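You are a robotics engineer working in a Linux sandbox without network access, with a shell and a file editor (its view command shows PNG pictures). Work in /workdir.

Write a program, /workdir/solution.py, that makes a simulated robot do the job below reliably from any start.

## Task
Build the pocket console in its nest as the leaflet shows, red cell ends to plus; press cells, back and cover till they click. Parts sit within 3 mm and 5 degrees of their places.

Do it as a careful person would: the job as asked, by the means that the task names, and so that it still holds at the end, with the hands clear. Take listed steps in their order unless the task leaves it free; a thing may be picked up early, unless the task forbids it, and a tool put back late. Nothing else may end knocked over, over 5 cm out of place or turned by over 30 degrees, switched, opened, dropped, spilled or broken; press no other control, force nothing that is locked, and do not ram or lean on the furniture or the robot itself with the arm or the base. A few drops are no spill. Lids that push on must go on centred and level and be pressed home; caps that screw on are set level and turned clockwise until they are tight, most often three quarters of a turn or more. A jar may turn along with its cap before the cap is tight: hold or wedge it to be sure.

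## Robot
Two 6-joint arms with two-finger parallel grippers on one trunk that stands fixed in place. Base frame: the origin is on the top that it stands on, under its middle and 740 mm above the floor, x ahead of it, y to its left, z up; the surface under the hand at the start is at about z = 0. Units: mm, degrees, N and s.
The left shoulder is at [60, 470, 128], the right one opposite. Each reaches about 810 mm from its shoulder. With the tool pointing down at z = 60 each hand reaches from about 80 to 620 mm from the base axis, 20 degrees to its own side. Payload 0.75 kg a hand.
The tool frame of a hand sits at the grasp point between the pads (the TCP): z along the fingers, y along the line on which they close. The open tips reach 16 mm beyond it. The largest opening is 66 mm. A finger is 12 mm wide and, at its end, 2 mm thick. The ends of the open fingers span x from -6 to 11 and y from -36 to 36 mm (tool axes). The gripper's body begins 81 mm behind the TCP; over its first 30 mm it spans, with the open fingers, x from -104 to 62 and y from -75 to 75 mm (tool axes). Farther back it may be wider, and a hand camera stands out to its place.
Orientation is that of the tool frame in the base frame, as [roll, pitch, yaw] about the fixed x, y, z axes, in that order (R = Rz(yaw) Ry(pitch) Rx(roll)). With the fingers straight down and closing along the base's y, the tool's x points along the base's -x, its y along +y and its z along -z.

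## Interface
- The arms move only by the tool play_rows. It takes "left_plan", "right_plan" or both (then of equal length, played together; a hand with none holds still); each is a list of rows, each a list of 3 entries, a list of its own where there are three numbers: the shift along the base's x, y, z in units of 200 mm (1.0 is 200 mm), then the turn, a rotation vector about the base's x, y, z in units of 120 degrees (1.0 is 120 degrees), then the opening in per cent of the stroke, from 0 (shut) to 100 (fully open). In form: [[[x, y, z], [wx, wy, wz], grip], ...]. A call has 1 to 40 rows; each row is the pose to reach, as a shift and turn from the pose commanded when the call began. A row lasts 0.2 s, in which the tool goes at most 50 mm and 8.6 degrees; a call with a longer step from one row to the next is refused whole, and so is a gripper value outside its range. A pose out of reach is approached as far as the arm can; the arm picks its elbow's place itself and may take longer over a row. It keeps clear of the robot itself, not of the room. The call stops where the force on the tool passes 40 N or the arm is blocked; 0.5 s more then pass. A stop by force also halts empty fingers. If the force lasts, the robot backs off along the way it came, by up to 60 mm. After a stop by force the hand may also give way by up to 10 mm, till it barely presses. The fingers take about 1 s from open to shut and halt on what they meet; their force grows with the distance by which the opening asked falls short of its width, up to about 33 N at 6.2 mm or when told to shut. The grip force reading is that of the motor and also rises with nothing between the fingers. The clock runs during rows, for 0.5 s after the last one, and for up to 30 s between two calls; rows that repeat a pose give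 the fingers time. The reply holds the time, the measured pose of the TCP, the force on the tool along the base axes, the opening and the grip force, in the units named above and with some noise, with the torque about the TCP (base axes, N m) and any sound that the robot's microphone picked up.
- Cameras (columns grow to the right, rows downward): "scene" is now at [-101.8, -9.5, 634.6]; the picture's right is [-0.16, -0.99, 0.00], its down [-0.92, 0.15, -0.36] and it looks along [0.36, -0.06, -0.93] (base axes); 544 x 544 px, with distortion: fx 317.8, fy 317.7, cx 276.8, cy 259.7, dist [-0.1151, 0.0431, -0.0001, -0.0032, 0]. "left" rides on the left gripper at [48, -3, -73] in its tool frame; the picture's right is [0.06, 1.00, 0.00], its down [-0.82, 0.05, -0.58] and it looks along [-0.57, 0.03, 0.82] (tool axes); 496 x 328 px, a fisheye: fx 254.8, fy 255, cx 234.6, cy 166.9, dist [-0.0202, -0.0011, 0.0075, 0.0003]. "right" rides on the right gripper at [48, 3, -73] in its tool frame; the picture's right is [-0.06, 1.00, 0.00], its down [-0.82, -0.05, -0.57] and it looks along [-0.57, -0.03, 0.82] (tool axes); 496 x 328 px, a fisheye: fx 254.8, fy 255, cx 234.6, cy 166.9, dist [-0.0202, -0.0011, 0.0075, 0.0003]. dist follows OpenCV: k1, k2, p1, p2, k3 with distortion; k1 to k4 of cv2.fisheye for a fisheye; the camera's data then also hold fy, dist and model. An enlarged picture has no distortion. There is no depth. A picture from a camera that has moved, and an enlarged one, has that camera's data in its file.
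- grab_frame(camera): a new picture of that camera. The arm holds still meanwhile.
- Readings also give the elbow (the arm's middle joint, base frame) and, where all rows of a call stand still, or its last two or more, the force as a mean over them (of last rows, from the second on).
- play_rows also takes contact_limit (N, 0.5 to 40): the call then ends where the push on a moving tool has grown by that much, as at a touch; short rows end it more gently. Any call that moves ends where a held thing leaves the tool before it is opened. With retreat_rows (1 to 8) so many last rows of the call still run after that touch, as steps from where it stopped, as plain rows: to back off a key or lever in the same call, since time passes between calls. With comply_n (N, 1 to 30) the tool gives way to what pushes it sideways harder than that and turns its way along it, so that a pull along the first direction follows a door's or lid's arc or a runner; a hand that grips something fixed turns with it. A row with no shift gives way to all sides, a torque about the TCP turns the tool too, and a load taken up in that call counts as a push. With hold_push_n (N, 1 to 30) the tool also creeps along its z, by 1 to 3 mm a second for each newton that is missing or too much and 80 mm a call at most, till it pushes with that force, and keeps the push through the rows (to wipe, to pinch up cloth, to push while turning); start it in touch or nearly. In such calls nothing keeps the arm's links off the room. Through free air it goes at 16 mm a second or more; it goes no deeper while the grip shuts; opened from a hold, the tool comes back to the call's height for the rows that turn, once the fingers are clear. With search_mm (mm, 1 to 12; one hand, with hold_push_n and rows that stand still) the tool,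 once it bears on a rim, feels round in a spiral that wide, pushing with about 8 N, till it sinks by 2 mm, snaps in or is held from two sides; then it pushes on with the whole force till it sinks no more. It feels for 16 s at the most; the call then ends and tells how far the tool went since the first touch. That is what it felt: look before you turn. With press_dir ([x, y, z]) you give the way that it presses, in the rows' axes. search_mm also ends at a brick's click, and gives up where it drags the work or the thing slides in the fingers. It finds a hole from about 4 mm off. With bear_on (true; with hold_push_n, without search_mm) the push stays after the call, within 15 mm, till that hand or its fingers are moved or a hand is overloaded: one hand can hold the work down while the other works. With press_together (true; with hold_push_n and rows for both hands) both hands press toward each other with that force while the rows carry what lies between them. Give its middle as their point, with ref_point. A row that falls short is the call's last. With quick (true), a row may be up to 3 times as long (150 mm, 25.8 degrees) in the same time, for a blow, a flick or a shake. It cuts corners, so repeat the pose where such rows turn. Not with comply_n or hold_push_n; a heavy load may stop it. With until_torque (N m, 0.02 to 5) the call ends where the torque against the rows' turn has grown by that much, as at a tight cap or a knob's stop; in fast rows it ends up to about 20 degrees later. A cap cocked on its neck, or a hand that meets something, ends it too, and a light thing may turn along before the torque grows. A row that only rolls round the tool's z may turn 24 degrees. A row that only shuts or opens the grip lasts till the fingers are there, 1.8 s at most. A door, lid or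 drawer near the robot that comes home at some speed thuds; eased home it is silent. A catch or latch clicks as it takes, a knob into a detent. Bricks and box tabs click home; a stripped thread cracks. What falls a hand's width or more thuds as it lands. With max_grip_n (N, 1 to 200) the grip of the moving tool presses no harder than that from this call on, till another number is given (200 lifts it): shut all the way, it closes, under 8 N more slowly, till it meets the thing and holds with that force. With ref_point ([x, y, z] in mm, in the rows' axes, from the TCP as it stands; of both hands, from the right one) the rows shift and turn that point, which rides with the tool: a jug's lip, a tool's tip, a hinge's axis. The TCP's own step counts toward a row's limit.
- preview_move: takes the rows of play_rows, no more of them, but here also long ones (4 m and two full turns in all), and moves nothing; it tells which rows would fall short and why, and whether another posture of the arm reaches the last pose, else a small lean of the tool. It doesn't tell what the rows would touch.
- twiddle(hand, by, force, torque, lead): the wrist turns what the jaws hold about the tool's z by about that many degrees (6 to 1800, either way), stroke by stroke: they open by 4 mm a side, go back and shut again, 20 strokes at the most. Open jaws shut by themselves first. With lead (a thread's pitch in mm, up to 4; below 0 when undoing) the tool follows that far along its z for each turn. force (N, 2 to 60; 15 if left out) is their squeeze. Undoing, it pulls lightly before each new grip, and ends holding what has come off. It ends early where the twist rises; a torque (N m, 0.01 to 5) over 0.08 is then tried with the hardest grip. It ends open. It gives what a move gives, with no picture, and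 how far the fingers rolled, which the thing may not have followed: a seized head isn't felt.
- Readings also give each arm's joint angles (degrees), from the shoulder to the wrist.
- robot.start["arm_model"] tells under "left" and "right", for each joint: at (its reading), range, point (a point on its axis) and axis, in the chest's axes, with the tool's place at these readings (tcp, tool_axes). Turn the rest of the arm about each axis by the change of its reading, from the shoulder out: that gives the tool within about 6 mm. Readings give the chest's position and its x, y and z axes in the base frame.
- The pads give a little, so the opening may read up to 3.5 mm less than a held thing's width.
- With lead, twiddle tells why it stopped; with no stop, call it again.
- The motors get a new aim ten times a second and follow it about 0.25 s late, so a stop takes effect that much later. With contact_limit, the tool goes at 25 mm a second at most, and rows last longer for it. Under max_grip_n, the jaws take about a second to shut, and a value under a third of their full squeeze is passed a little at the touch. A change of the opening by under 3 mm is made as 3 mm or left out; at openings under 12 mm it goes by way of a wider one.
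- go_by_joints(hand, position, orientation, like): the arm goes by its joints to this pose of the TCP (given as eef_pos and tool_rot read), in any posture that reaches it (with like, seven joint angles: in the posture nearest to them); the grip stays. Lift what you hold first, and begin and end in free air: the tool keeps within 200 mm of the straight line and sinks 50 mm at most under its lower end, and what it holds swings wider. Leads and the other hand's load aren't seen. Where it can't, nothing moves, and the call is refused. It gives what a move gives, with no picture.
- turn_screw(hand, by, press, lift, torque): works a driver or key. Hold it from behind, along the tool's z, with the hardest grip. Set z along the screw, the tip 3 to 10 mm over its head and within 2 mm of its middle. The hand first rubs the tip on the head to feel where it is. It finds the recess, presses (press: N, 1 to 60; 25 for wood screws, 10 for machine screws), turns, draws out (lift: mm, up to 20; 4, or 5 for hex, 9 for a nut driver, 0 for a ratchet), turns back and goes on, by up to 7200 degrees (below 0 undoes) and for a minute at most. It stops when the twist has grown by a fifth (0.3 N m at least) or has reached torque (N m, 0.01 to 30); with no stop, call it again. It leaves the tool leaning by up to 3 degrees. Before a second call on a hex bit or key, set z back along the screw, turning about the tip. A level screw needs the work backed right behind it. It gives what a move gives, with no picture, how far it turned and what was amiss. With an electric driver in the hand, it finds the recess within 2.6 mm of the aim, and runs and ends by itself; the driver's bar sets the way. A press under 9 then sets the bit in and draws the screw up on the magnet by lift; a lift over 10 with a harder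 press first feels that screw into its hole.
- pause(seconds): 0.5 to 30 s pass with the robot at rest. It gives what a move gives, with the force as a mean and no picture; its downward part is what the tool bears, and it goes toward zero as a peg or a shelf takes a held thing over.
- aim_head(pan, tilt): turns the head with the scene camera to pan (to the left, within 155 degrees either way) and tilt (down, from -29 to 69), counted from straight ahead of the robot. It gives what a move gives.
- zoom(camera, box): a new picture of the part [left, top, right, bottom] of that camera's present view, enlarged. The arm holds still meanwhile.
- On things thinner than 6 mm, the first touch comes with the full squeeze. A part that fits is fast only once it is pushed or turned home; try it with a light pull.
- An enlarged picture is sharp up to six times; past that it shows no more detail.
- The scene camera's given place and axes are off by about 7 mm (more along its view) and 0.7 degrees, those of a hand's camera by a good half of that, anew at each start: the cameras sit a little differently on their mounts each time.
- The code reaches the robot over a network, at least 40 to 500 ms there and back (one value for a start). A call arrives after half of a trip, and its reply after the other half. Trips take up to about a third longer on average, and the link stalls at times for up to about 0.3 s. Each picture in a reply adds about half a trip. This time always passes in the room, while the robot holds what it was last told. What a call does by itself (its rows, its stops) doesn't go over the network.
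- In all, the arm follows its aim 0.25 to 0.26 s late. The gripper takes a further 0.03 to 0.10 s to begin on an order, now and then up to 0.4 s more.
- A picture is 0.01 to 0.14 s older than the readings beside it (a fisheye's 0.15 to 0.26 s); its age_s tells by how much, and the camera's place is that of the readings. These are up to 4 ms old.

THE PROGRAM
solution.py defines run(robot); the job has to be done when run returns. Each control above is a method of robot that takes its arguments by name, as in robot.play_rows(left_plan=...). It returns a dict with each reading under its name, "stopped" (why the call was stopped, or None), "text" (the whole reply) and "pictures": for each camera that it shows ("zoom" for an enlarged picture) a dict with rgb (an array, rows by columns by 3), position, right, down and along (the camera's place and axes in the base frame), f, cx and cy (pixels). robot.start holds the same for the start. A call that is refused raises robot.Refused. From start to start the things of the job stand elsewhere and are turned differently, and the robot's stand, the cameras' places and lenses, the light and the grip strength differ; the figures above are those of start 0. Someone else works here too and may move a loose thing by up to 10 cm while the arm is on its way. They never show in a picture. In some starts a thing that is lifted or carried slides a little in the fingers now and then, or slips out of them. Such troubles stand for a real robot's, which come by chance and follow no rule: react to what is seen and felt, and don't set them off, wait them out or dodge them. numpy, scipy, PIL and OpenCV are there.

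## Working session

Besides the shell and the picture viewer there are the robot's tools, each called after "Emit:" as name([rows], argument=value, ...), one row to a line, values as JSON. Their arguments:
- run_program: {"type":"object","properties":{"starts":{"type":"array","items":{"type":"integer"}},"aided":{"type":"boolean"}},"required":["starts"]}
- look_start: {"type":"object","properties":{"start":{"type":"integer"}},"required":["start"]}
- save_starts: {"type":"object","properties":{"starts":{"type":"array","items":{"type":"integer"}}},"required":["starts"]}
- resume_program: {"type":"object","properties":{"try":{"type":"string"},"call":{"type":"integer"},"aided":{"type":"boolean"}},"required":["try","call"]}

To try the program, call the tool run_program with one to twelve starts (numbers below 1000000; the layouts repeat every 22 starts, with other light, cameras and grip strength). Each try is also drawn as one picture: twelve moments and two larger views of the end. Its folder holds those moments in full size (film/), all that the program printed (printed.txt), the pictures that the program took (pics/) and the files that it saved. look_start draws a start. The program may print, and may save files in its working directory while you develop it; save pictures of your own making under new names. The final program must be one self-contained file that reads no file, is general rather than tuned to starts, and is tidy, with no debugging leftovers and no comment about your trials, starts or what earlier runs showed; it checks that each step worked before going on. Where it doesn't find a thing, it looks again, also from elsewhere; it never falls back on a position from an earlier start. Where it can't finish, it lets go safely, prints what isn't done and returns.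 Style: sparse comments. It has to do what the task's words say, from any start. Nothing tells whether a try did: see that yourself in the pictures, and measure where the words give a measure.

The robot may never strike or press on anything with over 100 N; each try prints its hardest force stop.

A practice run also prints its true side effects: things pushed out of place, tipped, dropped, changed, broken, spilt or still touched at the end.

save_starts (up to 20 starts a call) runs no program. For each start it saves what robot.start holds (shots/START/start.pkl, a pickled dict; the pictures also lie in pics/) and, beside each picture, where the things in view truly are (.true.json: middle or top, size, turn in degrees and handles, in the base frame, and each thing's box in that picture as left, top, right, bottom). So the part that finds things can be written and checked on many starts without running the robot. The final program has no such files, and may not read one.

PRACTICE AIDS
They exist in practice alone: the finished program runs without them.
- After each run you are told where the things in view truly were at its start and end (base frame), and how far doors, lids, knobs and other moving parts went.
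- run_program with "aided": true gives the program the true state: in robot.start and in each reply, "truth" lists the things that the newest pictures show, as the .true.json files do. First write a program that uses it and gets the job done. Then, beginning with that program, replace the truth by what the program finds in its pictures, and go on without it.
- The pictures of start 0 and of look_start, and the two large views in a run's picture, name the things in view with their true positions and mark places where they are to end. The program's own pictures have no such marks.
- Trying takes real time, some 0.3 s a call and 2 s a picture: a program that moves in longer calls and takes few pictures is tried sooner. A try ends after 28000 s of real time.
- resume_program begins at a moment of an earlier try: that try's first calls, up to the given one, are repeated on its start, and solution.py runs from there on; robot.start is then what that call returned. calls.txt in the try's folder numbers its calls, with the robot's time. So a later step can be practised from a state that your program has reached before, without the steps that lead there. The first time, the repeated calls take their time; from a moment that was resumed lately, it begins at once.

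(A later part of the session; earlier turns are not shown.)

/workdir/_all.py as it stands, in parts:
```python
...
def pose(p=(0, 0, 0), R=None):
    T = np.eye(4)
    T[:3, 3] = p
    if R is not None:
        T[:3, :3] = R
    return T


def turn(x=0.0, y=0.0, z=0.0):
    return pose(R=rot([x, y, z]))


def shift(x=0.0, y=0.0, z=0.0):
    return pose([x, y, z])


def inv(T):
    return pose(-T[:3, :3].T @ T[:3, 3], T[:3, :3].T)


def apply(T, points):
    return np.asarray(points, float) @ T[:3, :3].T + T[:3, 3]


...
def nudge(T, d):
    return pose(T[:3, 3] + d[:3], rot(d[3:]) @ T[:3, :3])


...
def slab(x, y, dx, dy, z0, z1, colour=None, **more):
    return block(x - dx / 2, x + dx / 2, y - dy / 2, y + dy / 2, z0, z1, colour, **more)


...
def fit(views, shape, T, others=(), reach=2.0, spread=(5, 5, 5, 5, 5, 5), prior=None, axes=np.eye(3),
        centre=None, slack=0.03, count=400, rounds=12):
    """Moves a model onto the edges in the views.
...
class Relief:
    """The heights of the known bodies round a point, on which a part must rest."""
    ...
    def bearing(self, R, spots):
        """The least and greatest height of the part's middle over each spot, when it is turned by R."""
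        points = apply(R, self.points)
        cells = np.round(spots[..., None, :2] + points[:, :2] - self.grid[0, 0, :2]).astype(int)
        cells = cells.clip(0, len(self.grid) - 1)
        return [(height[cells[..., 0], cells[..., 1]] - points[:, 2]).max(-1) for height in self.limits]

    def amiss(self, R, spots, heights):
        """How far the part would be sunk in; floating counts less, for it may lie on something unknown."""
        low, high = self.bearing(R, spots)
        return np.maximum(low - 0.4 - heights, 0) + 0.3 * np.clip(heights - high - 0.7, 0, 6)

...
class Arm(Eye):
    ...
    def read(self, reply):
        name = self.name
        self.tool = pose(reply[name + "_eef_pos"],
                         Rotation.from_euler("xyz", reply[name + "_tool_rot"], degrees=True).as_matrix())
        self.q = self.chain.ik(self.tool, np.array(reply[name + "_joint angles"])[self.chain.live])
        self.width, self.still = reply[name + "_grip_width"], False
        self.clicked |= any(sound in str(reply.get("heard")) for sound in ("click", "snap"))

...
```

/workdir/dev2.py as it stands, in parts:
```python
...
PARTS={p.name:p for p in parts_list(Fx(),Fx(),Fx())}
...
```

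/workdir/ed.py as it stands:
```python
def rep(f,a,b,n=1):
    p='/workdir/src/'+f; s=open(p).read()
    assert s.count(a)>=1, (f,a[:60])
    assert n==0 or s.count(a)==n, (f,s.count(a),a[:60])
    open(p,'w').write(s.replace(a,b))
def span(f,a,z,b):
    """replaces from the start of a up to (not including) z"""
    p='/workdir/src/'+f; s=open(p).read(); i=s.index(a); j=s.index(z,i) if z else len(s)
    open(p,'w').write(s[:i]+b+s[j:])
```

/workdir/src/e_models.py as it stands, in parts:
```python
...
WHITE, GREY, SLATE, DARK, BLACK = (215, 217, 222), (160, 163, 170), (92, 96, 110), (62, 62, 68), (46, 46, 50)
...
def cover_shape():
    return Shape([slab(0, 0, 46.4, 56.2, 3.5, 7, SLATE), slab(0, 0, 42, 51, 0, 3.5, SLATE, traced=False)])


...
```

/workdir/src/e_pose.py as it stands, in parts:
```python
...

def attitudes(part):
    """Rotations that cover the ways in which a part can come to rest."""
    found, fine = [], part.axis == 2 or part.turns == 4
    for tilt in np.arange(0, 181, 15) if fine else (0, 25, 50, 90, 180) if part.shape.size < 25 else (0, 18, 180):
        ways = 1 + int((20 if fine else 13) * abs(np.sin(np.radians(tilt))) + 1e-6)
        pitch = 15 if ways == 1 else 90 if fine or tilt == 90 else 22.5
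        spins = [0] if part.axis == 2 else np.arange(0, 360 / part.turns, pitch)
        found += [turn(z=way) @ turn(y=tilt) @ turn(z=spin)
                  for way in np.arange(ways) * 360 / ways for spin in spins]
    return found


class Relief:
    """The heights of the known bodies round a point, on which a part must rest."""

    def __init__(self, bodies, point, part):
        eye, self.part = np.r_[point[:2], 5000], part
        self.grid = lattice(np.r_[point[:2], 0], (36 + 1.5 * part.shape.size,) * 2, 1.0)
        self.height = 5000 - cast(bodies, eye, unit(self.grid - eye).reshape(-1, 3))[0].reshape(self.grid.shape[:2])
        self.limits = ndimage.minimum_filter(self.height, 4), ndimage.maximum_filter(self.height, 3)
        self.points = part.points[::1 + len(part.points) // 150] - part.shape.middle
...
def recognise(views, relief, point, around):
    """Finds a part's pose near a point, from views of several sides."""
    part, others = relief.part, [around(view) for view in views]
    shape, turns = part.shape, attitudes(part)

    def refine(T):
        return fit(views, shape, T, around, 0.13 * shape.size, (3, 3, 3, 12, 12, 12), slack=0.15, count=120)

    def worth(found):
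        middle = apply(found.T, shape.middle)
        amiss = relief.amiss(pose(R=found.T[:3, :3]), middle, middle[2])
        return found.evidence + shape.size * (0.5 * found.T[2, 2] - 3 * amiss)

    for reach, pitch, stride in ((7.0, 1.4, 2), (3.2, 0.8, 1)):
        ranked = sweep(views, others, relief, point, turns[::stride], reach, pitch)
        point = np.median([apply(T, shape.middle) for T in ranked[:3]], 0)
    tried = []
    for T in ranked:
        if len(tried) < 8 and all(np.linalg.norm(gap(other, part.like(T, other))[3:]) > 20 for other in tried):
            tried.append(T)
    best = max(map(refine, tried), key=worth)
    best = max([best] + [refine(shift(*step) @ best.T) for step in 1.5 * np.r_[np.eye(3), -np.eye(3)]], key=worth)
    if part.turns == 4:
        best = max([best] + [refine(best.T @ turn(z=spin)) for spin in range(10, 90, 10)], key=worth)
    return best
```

View /workdir/v/a.png

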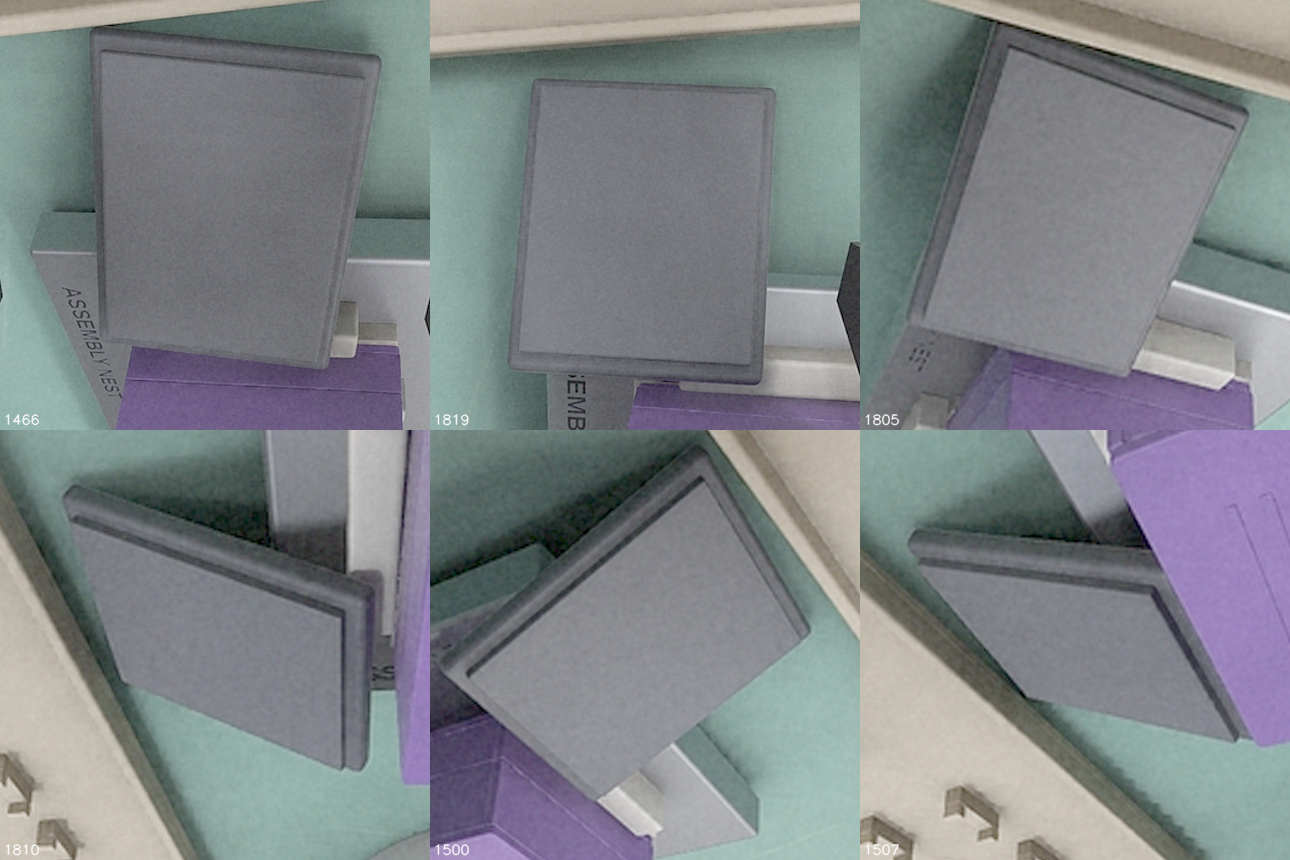

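```bash
cd /workdir && sed -n '/^def speaker_shape/,/^def back_shape/p' src/e_models.py; sed -n 1,128p src/d_shape.py; grep -h "study .* -> True" runs/0[123]*/say.txt | awk '{for(i=1;i<=NF;i++) if($i ~ /study/) print $(i+1)}' | sort | uniq -c
```

```text
def speaker_shape():
    return Shape([disc(0, 0, 8.25, 0, 0.75, r1=9), disc(0, 0, 9, 0.75, 4),
                  disc(0, 0, 9, 4, 4.7, r1=6), disc(0, 0, 6, 4.7, 8),
                  disc(0, 0, 5.9, 8, 8.02, WHITE, traced=False), disc(0, 0, 4.52, 8.02, 8.05, DARK),
                  disc(0, 0, 8.2, -0.02, 0, WHITE, traced=False), disc(0, 0, 7.75, -0.02, -0.05, DARK)])


def screen_shape():
    return Shape([slab(0, 0, 39.5, 49.5, 0.1, 7.15, (120, 115, 108)),
                  slab(0, 0, 39.5, 49.5, 7.1, 7.2, WHITE, traced=False),
                  block(-19.75, -8.8, -13.1, 13.1, 7.2, 7.28, (220, 140, 70))])


def round_key_shape(paint):
    return Shape([disc(0, 0, 4, 0, 0.9, paint, r1=4.84), disc(0, 0, 4.84, 0.9, 5.3, paint),
                  disc(0, 0, 6.3, 5.3, 11, paint, holes=[disc(0, 0, 4.35, 8.25, 11)])])


def cross_key_shape():
    return Shape([slab(0, 0, 20.2, 6.26, 0.35, 5.02, DARK), slab(0, 0, 6.26, 20.2, 0.35, 5.02, DARK),
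                  disc(0, 0, 12.47, 5.02, 11.02, DARK, holes=[disc(0, 0, 9.56, 8, 11.02)]),
                  disc(0, 0, 3, 0, 0.35, DARK, traced=False)])


def shoulder_key_shape():
    return Shape([block(-1.2, 3.9, -10.6, 10.6, 0, 9.4, GREY), block(-3.85, -1.2, -12.9, 12.9, 0, 9.4, GREY)])


def oval_pad_shape():
    a = np.linspace(0, np.pi, 17)
    end = np.c_[7.35 * np.cos(a), 7.35 * np.sin(a) + 8.45]
    solids = [prism(np.vstack([end, -end]), 3.2, 6.25, WHITE)]
    for y in (-8.5, 8.5):
        solids += [disc(0, y, 2.16, 6.25, 6.45, DARK), disc(0, y, 3.5, 0, 3.2, WHITE, traced=False)]
    return Shape(solids)


def round_pad_shape():
    dots = [disc(x, y, 2.16, 6.3, 6.5, DARK) for x, y in ((7.5, 0), (0, 7.5), (-7.5, 0), (0, -7.5))]
    return Shape([disc(0, 0, 12.57, 3.5, 5.7, WHITE), disc(0, 0, 12.57, 5.7, 6.3, WHITE, r1=11.97),
                  disc(0, 0, 8.5, 0, 3.5, WHITE, traced=False)] + dots)


def board_shape():
    solids = [slab(0, 0, 48, 134, 0, 1.55, GREEN, holes=[disc(19.5, 30, 2, -1, 1.55), disc(-19.1, -32, 2, -1, 1.55)]),
              slab(4, -48, 14, 14, 1.55, 3.05, BLACK), slab(-4, 44, 15.9, 7.7, 1.55, 3.55, BLACK),
              slab(-18.9, -48, 8.1, 9.3, 1.55, 5.2)] + [disc(x, 58, 3.15, 1.55, 8.1, (25, 35, 70)) for x in (-2, 10)]
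    for x in (-13, 13):
        solids += [slab(x, 0, 11, 45.2, 1.55, 2.3, BLACK), block(x - 6.55, x + 6.55, -24.75, -22.55, 9.8, 10.7, RED)]
        for b in SIGNS:
            solids.append(block(x - 6.5, x + 6.5, b * 22.6, b * 24.7, 1.55, 10.6, BLACK))
            solids += [block(x + a * 5.6, x + a * 7.1, b * 13, b * 19, 1.55, 7.6, BLACK) for a in SIGNS]
    return Shape(solids)


def cell_shape():
    pieces = [disc(0, 0, 5.08, -21.3, -10.2, RED), disc(0, 0, 5.08, -10.2, 21.65, (66, 68, 80)),
              disc(0, 0, 5.08, 21.65, 22.1, WHITE, r1=4.6, traced=False), disc(0, 0, 1.8, -22.2, -21.3, traced=False)]
    return Shape([piece.moved(turn(x=-90)) for piece in pieces])


def back_shape():


# ---------------------------------------------------------------- solid models

class Solid:
    """A convex body between two outlines with equally many corners, less any holes."""

    def __init__(self, low, high, colour=None, holes=(), traced=True):
        self.low, self.high = np.array(low, float), np.array(high, float)
        self.colour, self.holes, self.traced = colour, list(holes), traced
        corners = np.vstack([self.low, self.high])
        self.middle = corners.mean(0)
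        self.radius = np.linalg.norm(corners - self.middle, axis=1).max()
        low2, high2 = np.roll(self.low, -1, 0), np.roll(self.high, -1, 0)
        caps = [np.cross(ring, np.roll(ring, -1, 0)).sum(0) for ring in (self.low, self.high)]
        normals = unit(np.vstack([np.cross(high2 - self.low, self.high - low2), caps]))
        on = np.vstack([(self.low + high2) / 2, self.low.mean(0), self.high.mean(0)])
        self.normals = normals * np.where(np.sum(normals * (on - self.middle), 1) < 0, -1, 1)[:, None]
        self.offsets = (corners @ self.normals.T).max(0)
        n = len(self.low)
        side = self.normals[:n]
        self.edges = np.concatenate([
            np.stack([self.high, high2, side, np.tile(self.normals[-1], (n, 1))], 1),
            np.stack([self.low, low2, side, np.tile(self.normals[-2], (n, 1))], 1),
            np.stack([self.low, self.high, side, np.roll(side, 1, 0)], 1)])
        if np.linalg.norm(self.high.mean(0) - self.low.mean(0)) < 0.15:
            self.edges = self.edges[:n]

    def moved(self, T):
        return Solid(apply(T, self.low), apply(T, self.high), self.colour,
                     [h.moved(T) for h in self.holes], self.traced)

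    def span(self, origin, rays):
        slope = rays @ self.normals.T
        t = (self.offsets - self.normals @ origin) / np.where(np.abs(slope) < 1e-9, 1e-9, slope)
        ins, outs = np.where(slope < -1e-9, t, -1e9), np.where(slope >= -1e-9, t, 1e9)
        return ins.max(1), outs.min(1), ins.argmax(1), outs.argmin(1)

    def hit(self, origin, rays):
        t, end, face, _ = self.span(origin, rays)
        normal = self.normals[face]
        spans = [(h, *h.span(origin, rays)) for h in self.holes]
        for hole, a, b, _, out in spans * min(len(spans), 2):
            through = (a <= t + 1e-2) & (b > t) & (b > a)
            t = np.where(through, b, t)
            normal[through] = -hole.normals[out[through]]
        return np.where((t < end - 2e-2) & (t > 0), t, np.inf), normal

    def depth(self, points):
        """How far points lie inside (negative: at least that far outside)."""
        d = (self.offsets - points @ self.normals.T).min(-1)
        for hole in self.holes:
            d = np.minimum(d, -hole.depth(points))
        return d


def prism(outline, z0, z1, colour=None, top=None, **more):
    outline = np.asarray(outline, float)
    top = outline if top is None else np.asarray(top, float)
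    return Solid(np.c_[outline, np.full(len(outline), z0)], np.c_[top, np.full(len(top), z1)], colour, **more)


def rectangle(x0, x1, y0, y1):
    return [(x0, y0), (x1, y0), (x1, y1), (x0, y1)]


def block(x0, x1, y0, y1, z0, z1, colour=None, **more):
    return prism(rectangle(x0, x1, y0, y1), z0, z1, colour, **more)


def slab(x, y, dx, dy, z0, z1, colour=None, **more):
    return block(x - dx / 2, x + dx / 2, y - dy / 2, y + dy / 2, z0, z1, colour, **more)


def circle(x, y, r, n=32):
    a = (np.arange(n) + 0.5) * 2 * np.pi / n
    return np.c_[np.cos(a), np.sin(a)] * r * (1 + 3.3 / n ** 2) + (x, y)


def disc(x, y, r, z0, z1, colour=None, r1=None, **more):
    n = 32 if r > 4 else 20
    return prism(circle(x, y, r, n), z0, z1, colour, circle(x, y, r1 or r, n), **more)


class Shape:
    def __init__(self, solids):
        self.solids = solids
        self.middles = np.array([s.middle for s in solids])
        self.radii = np.array([s.radius for s in solids])
        traced = [(p, p is not s) for s in solids if s.traced for p in [s] + s.holes if p.traced]
        self.edges = np.concatenate([p.edges for p, _ in traced]) if traced else np.zeros((0, 4, 3))
        self.hollow = np.concatenate([np.full(len(p.edges), h) for p, h in traced] + [np.zeros(0, bool)])
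        self.corners = np.vstack([np.vstack([s.low, s.high]) for s in solids])
        self.middle = (self.corners.min(0) + self.corners.max(0)) / 2
        self.size = np.linalg.norm(self.corners - self.middle, axis=1).max()

    def clearance(self, points, within):
        """The least distance of the points from the shape, negative inside, and within at the most."""
        points = points[np.linalg.norm(points - self.middle, axis=1) < self.size + within]
        near = cdist(self.middles, points) < self.radii[:, None] + within
        return min([within] + [-self.solids[k].depth(points[near[k]]).max() for k in np.flatnonzero(near.any(1))])


def cast(bodies, origin, rays):
    """Distance, shaded colour and body number of what each ray meets; bodies are (shape, pose)."""
    distance, colour, owner = np.full(len(rays), np.inf), np.full((len(rays), 3), np.nan), np.full(len(rays), -1)
    for number, (shape, T) in enumerate(bodies):
        o, d = apply(inv(T), origin), rays @ T[:3, :3]
        to = shape.middle - o
        passing = np.flatnonzero(to @ to - (d @ to) ** 2 < shape.size ** 2)
        to = shape.middles - o
        near = np.sum(to ** 2, 1) - (d[passing] @ to.T) ** 2 < shape.radii ** 2
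        for k in np.flatnonzero(near.any(0)):
            solid, which = shape.solids[k], passing[near[:, k]]
            t, normal = solid.hit(o, d[which])
            first = t < distance[which]
            which = which[first]
            distance[which], owner[which] = t[first], number
            light = 0.62 + 0.38 * (normal[first] @ T[2, :3])
            colour[which] = np.nan if solid.colour is None else np.outer(light, solid.colour)
    return distance, colour, owner


# ---------------------------------------------------------------- fitting models to edges

class Trace:
    """Points on a model's edges that a view should show, with the colour step expected across each."""

     17 back
      6 board
      4 cover
    155 cross
      7 far
     21 left
      8 near
    140 orange
      2 oval
     27 right
      2 round
      4 screen
    157 speaker
    135 teal
```

```bash
cd /workdir && wc -l exp/e*.py | tr '\n' ' '; for f in e0 e1 e20; do echo "== $f"; cat exp/$f.py | head -40; done; cat ed.py; cat lg.sh sm.sh; sed -n 1,91p src/a_geom.py | grep -A1 "^def " | grep -v "^--" | head -70
```

```text
    0 exp/e0.py    30 exp/e1.py    13 exp/e10.py    35 exp/e11.py    22 exp/e12.py    17 exp/e2.py    24 exp/e20.py    17 exp/e3.py    19 exp/e4.py    32 exp/e5.py    26 exp/e6.py    21 exp/e7.py    17 exp/e8.py    31 exp/e9.py   304 total == e0
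== e1
import os,re
def _start_no(robot):
    m=re.search(r'start(\d+)|mockrun/(\d+)',os.getcwd())
    if m: return int(m.group(1) or m.group(2))
    for k in range(22):
        try: s=pickle.load(open(f'/workdir/shots/{k}/start.pkl','rb'))
        except Exception: continue
        if np.allclose(s['pictures']['scene']['position'],robot.start['pictures']['scene']['position']): return k
TRIES=5
def some(robot,names):
    b=Builder(robot); todo=[p for p in b.parts if any(n in p.name for n in names)]
    for p in b.parts:
        if not p.known and p not in todo: p.known=True
    b.take_stock()
    for p in todo:
        try: b.finish(p)
        except Trouble as t:
            say('GAVE UP',p.name,t); print('gave up',p.name,t); b.withdraw()
            if p.name in('board','back'): break
    b.withdraw()
BIG=['board','cell','back','cover']; LOOSE=['speaker','teal','orange','cross']; SMALL=LOOSE+['screen','shoulder','pad']
def _run(robot):
    k=_start_no(robot); say('start',k,os.getcwd()); some(robot,MODES[k])
ALL=['']
from collections import defaultdict
MODES=defaultdict(lambda:ALL)
if 'MOCK' in globals():
    MODES=defaultdict(lambda:BIG); _pp=Arm.push
    def _mp(self,way): _pp(self,way); self.clicked=True
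    Arm.push=_mp
== e20
import re
def run(robot):
    b=Bench(robot); a=b.right; b.park(b.left); b.park(a); a.regain(); R=[]
    base=a.base.copy(); rng=np.random.default_rng(int(robot.start['pictures']['scene']['position'][0]*100)%1000)
    for actual in (66,40,20,0):
        a.set_opening(actual); n=0
        while n<130:
                az=rng.uniform(10,110); z=rng.choice([5,5,12,30,55,85]); yaw=rng.uniform(0,360); sl=rng.uniform(0,50); way=rng.normal()*45
                out=np.array([np.cos(np.radians(az)),np.sin(np.radians(az)),0])
                R0=turn(z=az+way)@turn(y=sl)@turn(z=-az-way)@turn(z=yaw)@DOWN
                rs=np.r_[250,np.arange(192.5,99,-2.5)]
                Ts=[shift(*(np.r_[base[:2],z]+r*out))@R0 for r in rs]
                qs=[a.solve(T,margin=0) for T in Ts]
                if qs[0] is None or qs[10] is None or a.solve(shift(z=60)@Ts[0],margin=2) is None: continue
                path=a.route([shift(z=60)@Ts[0]])
                tools=[a.chain.fk(path[len(path)//2])]+[T@inv(TIP) for T in Ts]
                rows=[];turned=np.zeros(3)
                for T in tools:
                    d=gap(a.command,T); turned=min(d[3:],d[3:]-360*unit(d[3:]),key=lambda s:np.linalg.norm(s-turned))
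                    rows.append([(d[:3]/200).tolist(),(turned/120).tolist(),actual/.66])
                try: t=robot.preview_move(right_plan=rows)['text']
                except robot.Refused as e: t='REF '+str(e)
                R.append(dict(actual=actual,w=a.width,asked=actual,az=az,yaw=yaw,sl=sl,way=way,rs=rs,Ts=Ts,qs=qs,text=t,base=base)); n+=1
    pickle.dump(R,open('oracle.pkl','wb'))
def rep(f,a,b,n=1):
    p='/workdir/src/'+f; s=open(p).read()
    assert s.count(a)>=1, (f,a[:60])
    assert n==0 or s.count(a)==n, (f,s.count(a),a[:60])
    open(p,'w').write(s.replace(a,b))
def span(f,a,z,b):
    """replaces from the start of a up to (not including) z"""
    p='/workdir/src/'+f; s=open(p).read(); i=s.index(a); j=s.index(z,i) if z else len(s)
    open(p,'w').write(s[:i]+b+s[j:])
#!/bin/sh
# lg.sh run t0 t1 [pattern to drop]
awk -v a=$2 -v b=$3 '{t=$1+0; if ($0 ~ /^ {0,3}[0-9]+[+ ]/) cur=t; if (cur>=a && cur<=b) print}' runs/$1/say.txt | grep -v "${4:-zzzz}" | sed 's/np.float64//g; s/  */ /g' | cut -c1-150
#!/bin/sh
# sm.sh run [t0 t1]: short story of a run
./lg.sh $1 ${2:-0} ${3:-99999} | grep "attempt\|choose_grasp\|SITS\|GAVE\|study\|resting\|TEXT\|Error\|CRASH\|  File" | sed 's/choose_grasp/cg/; s/\[[0-9]*\] -> //; s/right //; s/attempt/att/; s/the left arm was stopped: stopped in row//; s/the right arm was stopped: stopped in row//' | cut -c1-${4:-105}
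def rot(vector_deg):
    return cv2.Rodrigues(np.radians(np.asarray(vector_deg, float)))[0]
def rotvec(R):
    return np.degrees(Rotation.from_matrix(R[:3, :3]).as_rotvec())
def pose(p=(0, 0, 0), R=None):
    T = np.eye(4)
def turn(x=0.0, y=0.0, z=0.0):
    return pose(R=rot([x, y, z]))
def shift(x=0.0, y=0.0, z=0.0):
    return pose([x, y, z])
def inv(T):
    return pose(-T[:3, :3].T @ T[:3, 3], T[:3, :3].T)
def apply(T, points):
    return np.asarray(points, float) @ T[:3, :3].T + T[:3, 3]
def unit(v):
    v = np.asarray(v, float)
def wrap(angle, period=360.0):
    return (angle + period / 2) % period - period / 2
def heading(T):
    return np.degrees(np.arctan2(T[1, 0] - T[0, 1], T[0, 0] + T[1, 1]))
def lean(T):
    return np.degrees(np.arccos(np.clip(T[2, 2], -1, 1)))
def slant(hand):
    return 180 - lean(hand)
def between(a, b):
    axis = np.cross(a, b)
def blend(A, B, s):
    return pose(A[:3, 3] + s * (B[:3, 3] - A[:3, 3]), rot(s * rotvec(B[:3, :3] @ A[:3, :3].T)) @ A[:3, :3])
def gap(A, B):
    return np.concatenate([B[:3, 3] - A[:3, 3], rotvec(B[:3, :3] @ A[:3, :3].T)])
def nudge(T, d):
    return pose(T[:3, 3] + d[:3], rot(d[3:]) @ T[:3, :3])
```

```bash
cd /workdir && grep -H -B0 "has slipped out" runs/0[123]*/say.txt | grep -v "fit_in\|attempt" | awk -F: '{print $1, $2}' | sed 's/runs.//; s/.say.txt//' | awk '{print $1, $2, $4,$5,$(NF-4),$(NF-3)}' | sort -u | head -60; grep -h "slipped out" runs/0[123]*/say.txt | grep " attempt" | wc -l; ls -d runs/0[123]*/say.txt | wc -l
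```

```text
0
112
```

```bash
cd /workdir && grep -h "!!" runs/02[4-9]*/say.txt runs/03*/say.txt | grep " attempt" | sed 's/.*!! //; s/\[.*//; s/stopped in row.*//' | sort | uniq -c | sort -rn | head -30; echo; grep -H "thud" runs/0[123]*/say.txt | grep EXTRA | cut -c1-100; echo; grep -H "was stopped" runs/02[4-9]*/say.txt runs/03*/say.txt | grep " attempt" | grep -v "force\|N " | sed 's/runs.//; s/.say.txt//; s/  */ /g' | cut -c1-200 | head -20
```

```text
     10 the speaker was not found
      8 the fingers did not get round the speaker
      6 the right arm fell short
      6 the fingers did not get round the orange key
      5 the right arm was stopped: 
      5 the far cell was not found
      2 the left arm was stopped: 
      2 the board is not made out
      2 the back is not where it was
      1 the speaker is not where it was
      1 the orange key is not where it was
      1 the near cell is wedged in the board
      1 the fingers did not get round the cross key
      1 the face is not made out
      1 the cross key is not where it was
      1 the cross key is not made out in the hand

runs/021_start13/say.txt:     EXTRA {'heard': 'thud'} None
runs/021_start6/say.txt:     EXTRA {'heard': 'thud, thud'} None
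runs/024_start15/say.txt:     EXTRA {'heard': 'thud'} stopped in row 28 (left hand): the held thing 
runs/024_start23/say.txt:     EXTRA {'heard': 'thud'} None
runs/025_start46/say.txt:     EXTRA {'heard': 'thud'} stopped in row 25 (right hand): the held thing

024_start15:1497+34 #271 attempt cover [19] -> !! the left arm was stopped: stopped in row 28 (left hand): the held thing left the tool; the commanded pose is now the measured one
025_start46: 188+49 #65 attempt speaker [18] -> !! the right arm was stopped: stopped in row 25 (right hand): the held thing left the tool; the commanded pose is now the measured one
025_start56: 846+32 #160 attempt oval pad [18] -> !! the right arm was stopped: stopped in row 16 (right hand): the held thing left the tool; the commanded pose is now the measured one
025_start57:1321+34 #263 attempt cover [23] -> !! the left arm was stopped: stopped in row 25 (left hand): the held thing left the tool; the commanded pose is now the measured one
```

```bash
cd /workdir && cp -r src snap/f3b && cat > e.py <<'EOF'
from ed import *
rep('e_models.py','''slab(0, 0, 42, 51, 0, 3.5, SLATE, traced=False)])''','''slab(0, 0, 42, 51, 0.3, 3.5, SLATE)])''')
span('e_pose.py','def attitudes(part):','class Relief','''def attitudes(part):
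    """Rotations that cover the ways in which a part can come to rest."""
    found, fine, large = [], part.axis == 2 or part.turns == 4, part.shape.size > 25
    for tilt in np.arange(0, 181, 15) if fine else (0, 14, 28, 90, 152, 166, 180) if large else (0, 25, 50, 90, 180):
        ways = 1 + int((24 if large else 20 if fine else 13) * abs(np.sin(np.radians(tilt))) + 1e-6)
        pitch = 15 if ways == 1 else 90 if fine or tilt == 90 else 22.5
        spins = [0] if part.axis == 2 else np.arange(0, 360 / part.turns, pitch)
        found += [turn(z=way) @ turn(y=tilt) @ turn(z=spin)
                  for way in np.arange(ways) * 360 / ways for spin in spins]
    return found


''')
EOF
python e.py; python t24.py
```

```text
(1380, 1385, 1390) [array([163.,  79.,  13.]), array([165.,  79.,  13.]), array([165.,  79.,  13.])] 1.11 score 0.77 293 [163.62  72.21  17.42] lean 153 head 5 11
(1407, 1412, 1417) [array([163.,  81.,  13.]), array([165.,  81.,  13.]), array([163.,  81.,  17.])] 1.11 score 0.6 233 [162.98  73.    19.76] lean 29 head 171 11
(1447, 1452, 1457) [array([161.,  81.,  15.]), array([165.,  81.,  13.]), array([163.,  81.,  15.])] 1.18 score 0.75 289 [162.68  73.88  18.01] lean 152 head 7 11
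(1495, 1500, 1507) [array([141.,  81.,  15.]), array([141.,  79.,  15.]), array([143.,  77.,  13.])] 1.42 score 0.75 279 [141.37  70.64  15.93] lean 29 head -180 11
(1522, 1527, 1533) [array([141.,  79.,  15.]), array([141.,  79.,  15.]), array([143.,  77.,  13.])] 1.43 score 0.66 391 [142.55  71.75  17.43] lean 151 head -7 13
(1800, 1805, 1810) [array([143.,  79.,  15.]), array([143.,  81.,  15.]), array([143.,  79.,  15.])] 1.27 score 0.66 392 [141.76  70.72  18.18] lean 152 head 1 14
```

```bash
cd /workdir && cat > e.py <<'EOF'
from ed import *
rep('e_pose.py','''    best = max([best] + [refine(shift(*step) @ best.T) for step in 1.5 * np.r_[np.eye(3), -np.eye(3)]], key=worth)
''','''    steps = np.r_[np.eye(3), -np.eye(3)]
    if shape.size > 25:
        flips = [shift(*shape.middle) @ turn(*180 * axis) @ shift(*-shape.middle) for axis in np.eye(4, 3)]
        best = max([best] + [refine(best.T @ shift(*3 * step) @ flip) for step in steps for flip in flips], key=worth)
    best = max([best] + [refine(shift(*1.5 * step) @ best.T) for step in steps], key=worth)
''')
EOF
python e.py; python t24.py
```

```text
(1380, 1385, 1390) [array([163.,  79.,  13.]), array([165.,  79.,  13.]), array([165.,  79.,  13.])] 1.11 score 0.79 234 [162.51  71.41  16.55] lean 27 head 174 11
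(1407, 1412, 1417) [array([163.,  81.,  13.]), array([165.,  81.,  13.]), array([163.,  81.,  17.])] 1.11 score 0.8 283 [163.83  71.89  17.77] lean 152 head -174 11
(1447, 1452, 1457) [array([161.,  81.,  15.]), array([165.,  81.,  13.]), array([163.,  81.,  15.])] 1.18 score 0.75 289 [162.68  73.88  18.01] lean 152 head 7 11
(1495, 1500, 1507) [array([141.,  81.,  15.]), array([141.,  79.,  15.]), array([143.,  77.,  13.])] 1.42 score 0.76 281 [141.4   70.63  15.92] lean 29 head -180 12
(1522, 1527, 1533) [array([141.,  79.,  15.]), array([141.,  79.,  15.]), array([143.,  77.,  13.])] 1.43 score 0.66 390 [142.55  71.75  17.42] lean 151 head -7 13
(1800, 1805, 1810) [array([143.,  79.,  15.]), array([143.,  81.,  15.]), array([143.,  79.,  15.])] 1.27 score 0.63 303 [141.31  69.43  16.25] lean 28 head -180 13
```

```bash
cd /workdir && cat > t27.py <<'EOF'
exec(open('t24.py').read().split("ims=[]")[0])
rng=np.random.default_rng(0); sh=part.shape; c=shift(*sh.middle)
for ns,pt in (((1380,1385,1390),(163,73,17)),((1447,1452,1457),(162,74,18)),((1495,1500,1507),(141,73,18)),((1800,1805,1810),(141,73,18)),((1859,1864,1869),(141,73,18))):
    views=[V[n] for n in ns]; relief=Relief(bodies,np.array(pt,float),part)
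    for slack in (0.15,0.6):
      row=[]
      for flip in (0,180):
        res=[]
        for k in range(12):
            T=shift(*pt)@turn(x=-28)@turn(y=flip)@inv(c); T=nudge(T@c,rng.normal(size=6)*[2,2,2,3,2,3])@inv(c)
            res.append(fit(views,sh,T,around,3,(3,3,3,12,12,12),slack=slack,count=120))
        f=max(res,key=lambda f:f.evidence); m=apply(f.T,sh.middle)
        row.append(f'{flip}: {f.score:.2f} ev {f.evidence:.0f} amiss {float(relief.amiss(pose(R=f.T[:3,:3]),m,m[2])):.2f} bear {np.round(relief.bearing(pose(R=f.T[:3,:3]),m),1)} z {m[2]:.1f}')
      print(ns[0],slack,*row,sep=' | ')
EOF
python t27.py
```

```text
1380 | 0.15 | 0: 0.69 ev 116 amiss 0.00 bear [16.4 18.4] z 17.2 | 180: 0.74 ev 175 amiss 0.14 bear [16.3 16.3] z 17.4
1380 | 0.6 | 0: 0.77 ev 153 amiss 0.00 bear [15.5 16.4] z 16.6 | 180: 0.80 ev 217 amiss 0.20 bear [16.7 16.8] z 18.1
1447 | 0.15 | 0: 0.70 ev 128 amiss 0.00 bear [15.7 16.6] z 16.4 | 180: 0.79 ev 209 amiss 0.00 bear [17.3 17.3] z 17.5
1447 | 0.6 | 0: 0.71 ev 131 amiss 0.00 bear [16.6 16.6] z 16.7 | 180: 0.81 ev 222 amiss 0.14 bear [16.4 16.4] z 17.6
1495 | 0.15 | 0: 0.74 ev 174 amiss 0.00 bear [15.5 17.5] z 16.0 | 180: 0.60 ev 127 amiss 0.00 bear [16.6 16.6] z 17.0
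1495 | 0.6 | 0: 0.76 ev 180 amiss 0.00 bear [15.5 17.6] z 16.1 | 180: 0.72 ev 214 amiss 0.09 bear [16.5 16.5] z 17.5
1800 | 0.15 | 0: 0.52 ev 48 amiss 0.06 bear [17.  17.1] z 17.9 | 180: 0.66 ev 182 amiss 0.42 bear [16.1 16.1] z 18.2
1800 | 0.6 | 0: 0.65 ev 120 amiss 0.00 bear [15.7 16.1] z 15.5 | 180: 0.77 ev 269 amiss 0.00 bear [16.4 16.4] z 17.0
1859 | 0.15 | 0: 0.70 ev 171 amiss 0.00 bear [15.4 17.4] z 16.1 | 180: 0.76 ev 259 amiss 0.20 bear [16.7 16.8] z 18.1
1859 | 0.6 | 0: 0.76 ev 213 amiss 0.00 bear [15.6 17.4] z 16.0 | 180: 0.80 ev 305 amiss 0.14 bear [16.7 16.7] z 17.9
```

```bash
cd /workdir && cat > e.py <<'EOF'
from ed import *
span('e_pose.py','    best = max(map(refine, tried), key=worth)','    if part.turns == 4:','''    best = max(map(refine, tried), key=worth)
    if shape.size > 25:
        flips = [shift(*shape.middle) @ turn(*180 * axis) @ shift(*-shape.middle) for axis in np.eye(4, 3)]
        best = max((polish(polish(refine(best.T @ flip), 3.0), 1.5) for flip in flips), key=worth)
    best = polish(best, 1.5)
''')
rep('e_pose.py','''        return fit(views, shape, T, around, 0.13 * shape.size, (3, 3, 3, 12, 12, 12), slack=0.15, count=120)
''','''        return fit(views, shape, T, around, min(0.13 * shape.size, 3.5), (3, 3, 3, 12, 12, 12),
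                   slack=np.clip(shape.size / 80, 0.15, 0.5), count=120)
''')
rep('e_pose.py','''    for reach, pitch, stride in ((7.0''','''    def polish(found, stride):
        steps = stride * np.r_[np.eye(3), -np.eye(3)]
        return max([found] + [refine(shift(*step) @ found.T) for step in steps], key=worth)

    for reach, pitch, stride in ((7.0''')
EOF
python e.py; sed -n '/^def recognise/,$p' src/e_pose.py; python t24.py; python -c "
exec(open('dev2.py').read())
print({n:round(p.shape.size,1) for n,p in PARTS.items()})"
```

```text
def recognise(views, relief, point, around):
    """Finds a part's pose near a point, from views of several sides."""
    part, others = relief.part, [around(view) for view in views]
    shape, turns = part.shape, attitudes(part)

    def refine(T):
        return fit(views, shape, T, around, min(0.13 * shape.size, 3.5), (3, 3, 3, 12, 12, 12),
                   slack=np.clip(shape.size / 80, 0.15, 0.5), count=120)

    def worth(found):
        middle = apply(found.T, shape.middle)
        amiss = relief.amiss(pose(R=found.T[:3, :3]), middle, middle[2])
        return found.evidence + shape.size * (0.5 * found.T[2, 2] - 3 * amiss)

    def polish(found, stride):
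        steps = stride * np.r_[np.eye(3), -np.eye(3)]
        return max([found] + [refine(shift(*step) @ found.T) for step in steps], key=worth)

    for reach, pitch, stride in ((7.0, 1.4, 2), (3.2, 0.8, 1)):
        ranked = sweep(views, others, relief, point, turns[::stride], reach, pitch)
        point = np.median([apply(T, shape.middle) for T in ranked[:3]], 0)
    tried = []
    for T in ranked:
        if len(tried) < 8 and all(np.linalg.norm(gap(other, part.like(T, other))[3:]) > 20 for other in tried):
            tried.append(T)
    best = max(map(refine, tried), key=worth)
    if shape.size > 25:
        flips = [shift(*shape.middle) @ turn(*180 * axis) @ shift(*-shape.middle) for axis in np.eye(4, 3)]
        best = max((polish(polish(refine(best.T @ flip), 3.0), 1.5) for flip in flips), key=worth)
    best = polish(best, 1.5)
    if part.turns == 4:
        best = max([best] + [refine(best.T @ turn(z=spin)) for spin in range(10, 90, 10)], key=worth)
    return best
(1380, 1385, 1390) [array([163.,  79.,  13.]), array([165.,  79.,  13.]), array([165.,  79.,  13.])] 1.11 score 0.82 289 [162.44  72.53  18.12] lean 152 head 20 14
(1407, 1412, 1417) [array([163.,  81.,  13.]), array([165.,  81.,  13.]), array([163.,  81.,  17.])] 1.11 score 0.64 225 [163.37  72.8   19.3 ] lean 29 head -10 12
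(1447, 1452, 1457) [array([161.,  81.,  15.]), array([165.,  81.,  13.]), array([163.,  81.,  15.])] 1.18 score 0.82 280 [162.2   73.91  17.74] lean 153 head -163 13
(1495, 1500, 1507) [array([141.,  81.,  15.]), array([141.,  79.,  15.]), array([143.,  77.,  13.])] 1.42 score 0.77 287 [141.23  71.12  15.8 ] lean 28 head 0 13
(1522, 1527, 1533) [array([141.,  79.,  15.]), array([141.,  79.,  15.]), array([143.,  77.,  13.])] 1.43 score 0.68 388 [142.61  71.77  17.31] lean 152 head -7 13
(1800, 1805, 1810) [array([143.,  79.,  15.]), array([143.,  81.,  15.]), array([143.,  79.,  15.])] 1.27 score 0.75 392 [141.78  70.98  17.3 ] lean 151 head -179 12
{'speaker': np.float64(9.6), 'screen': np.float64(31.9), 'teal key': np.float64(8.4), 'orange key': np.float64(8.4), 'cross key': np.float64(13.7), 'left shoulder key': np.float64(14.3), 'right shoulder key': np.float64(14.3), 'oval pad': np.float64(16.1), 'round pad': np.float64(12.8), 'board': np.float64(71.4), 'far cell': np.float64(22.6), 'near cell': np.float64(22.6), 'back': np.float64(77.9), 'cover': np.float64(36.6)}
```

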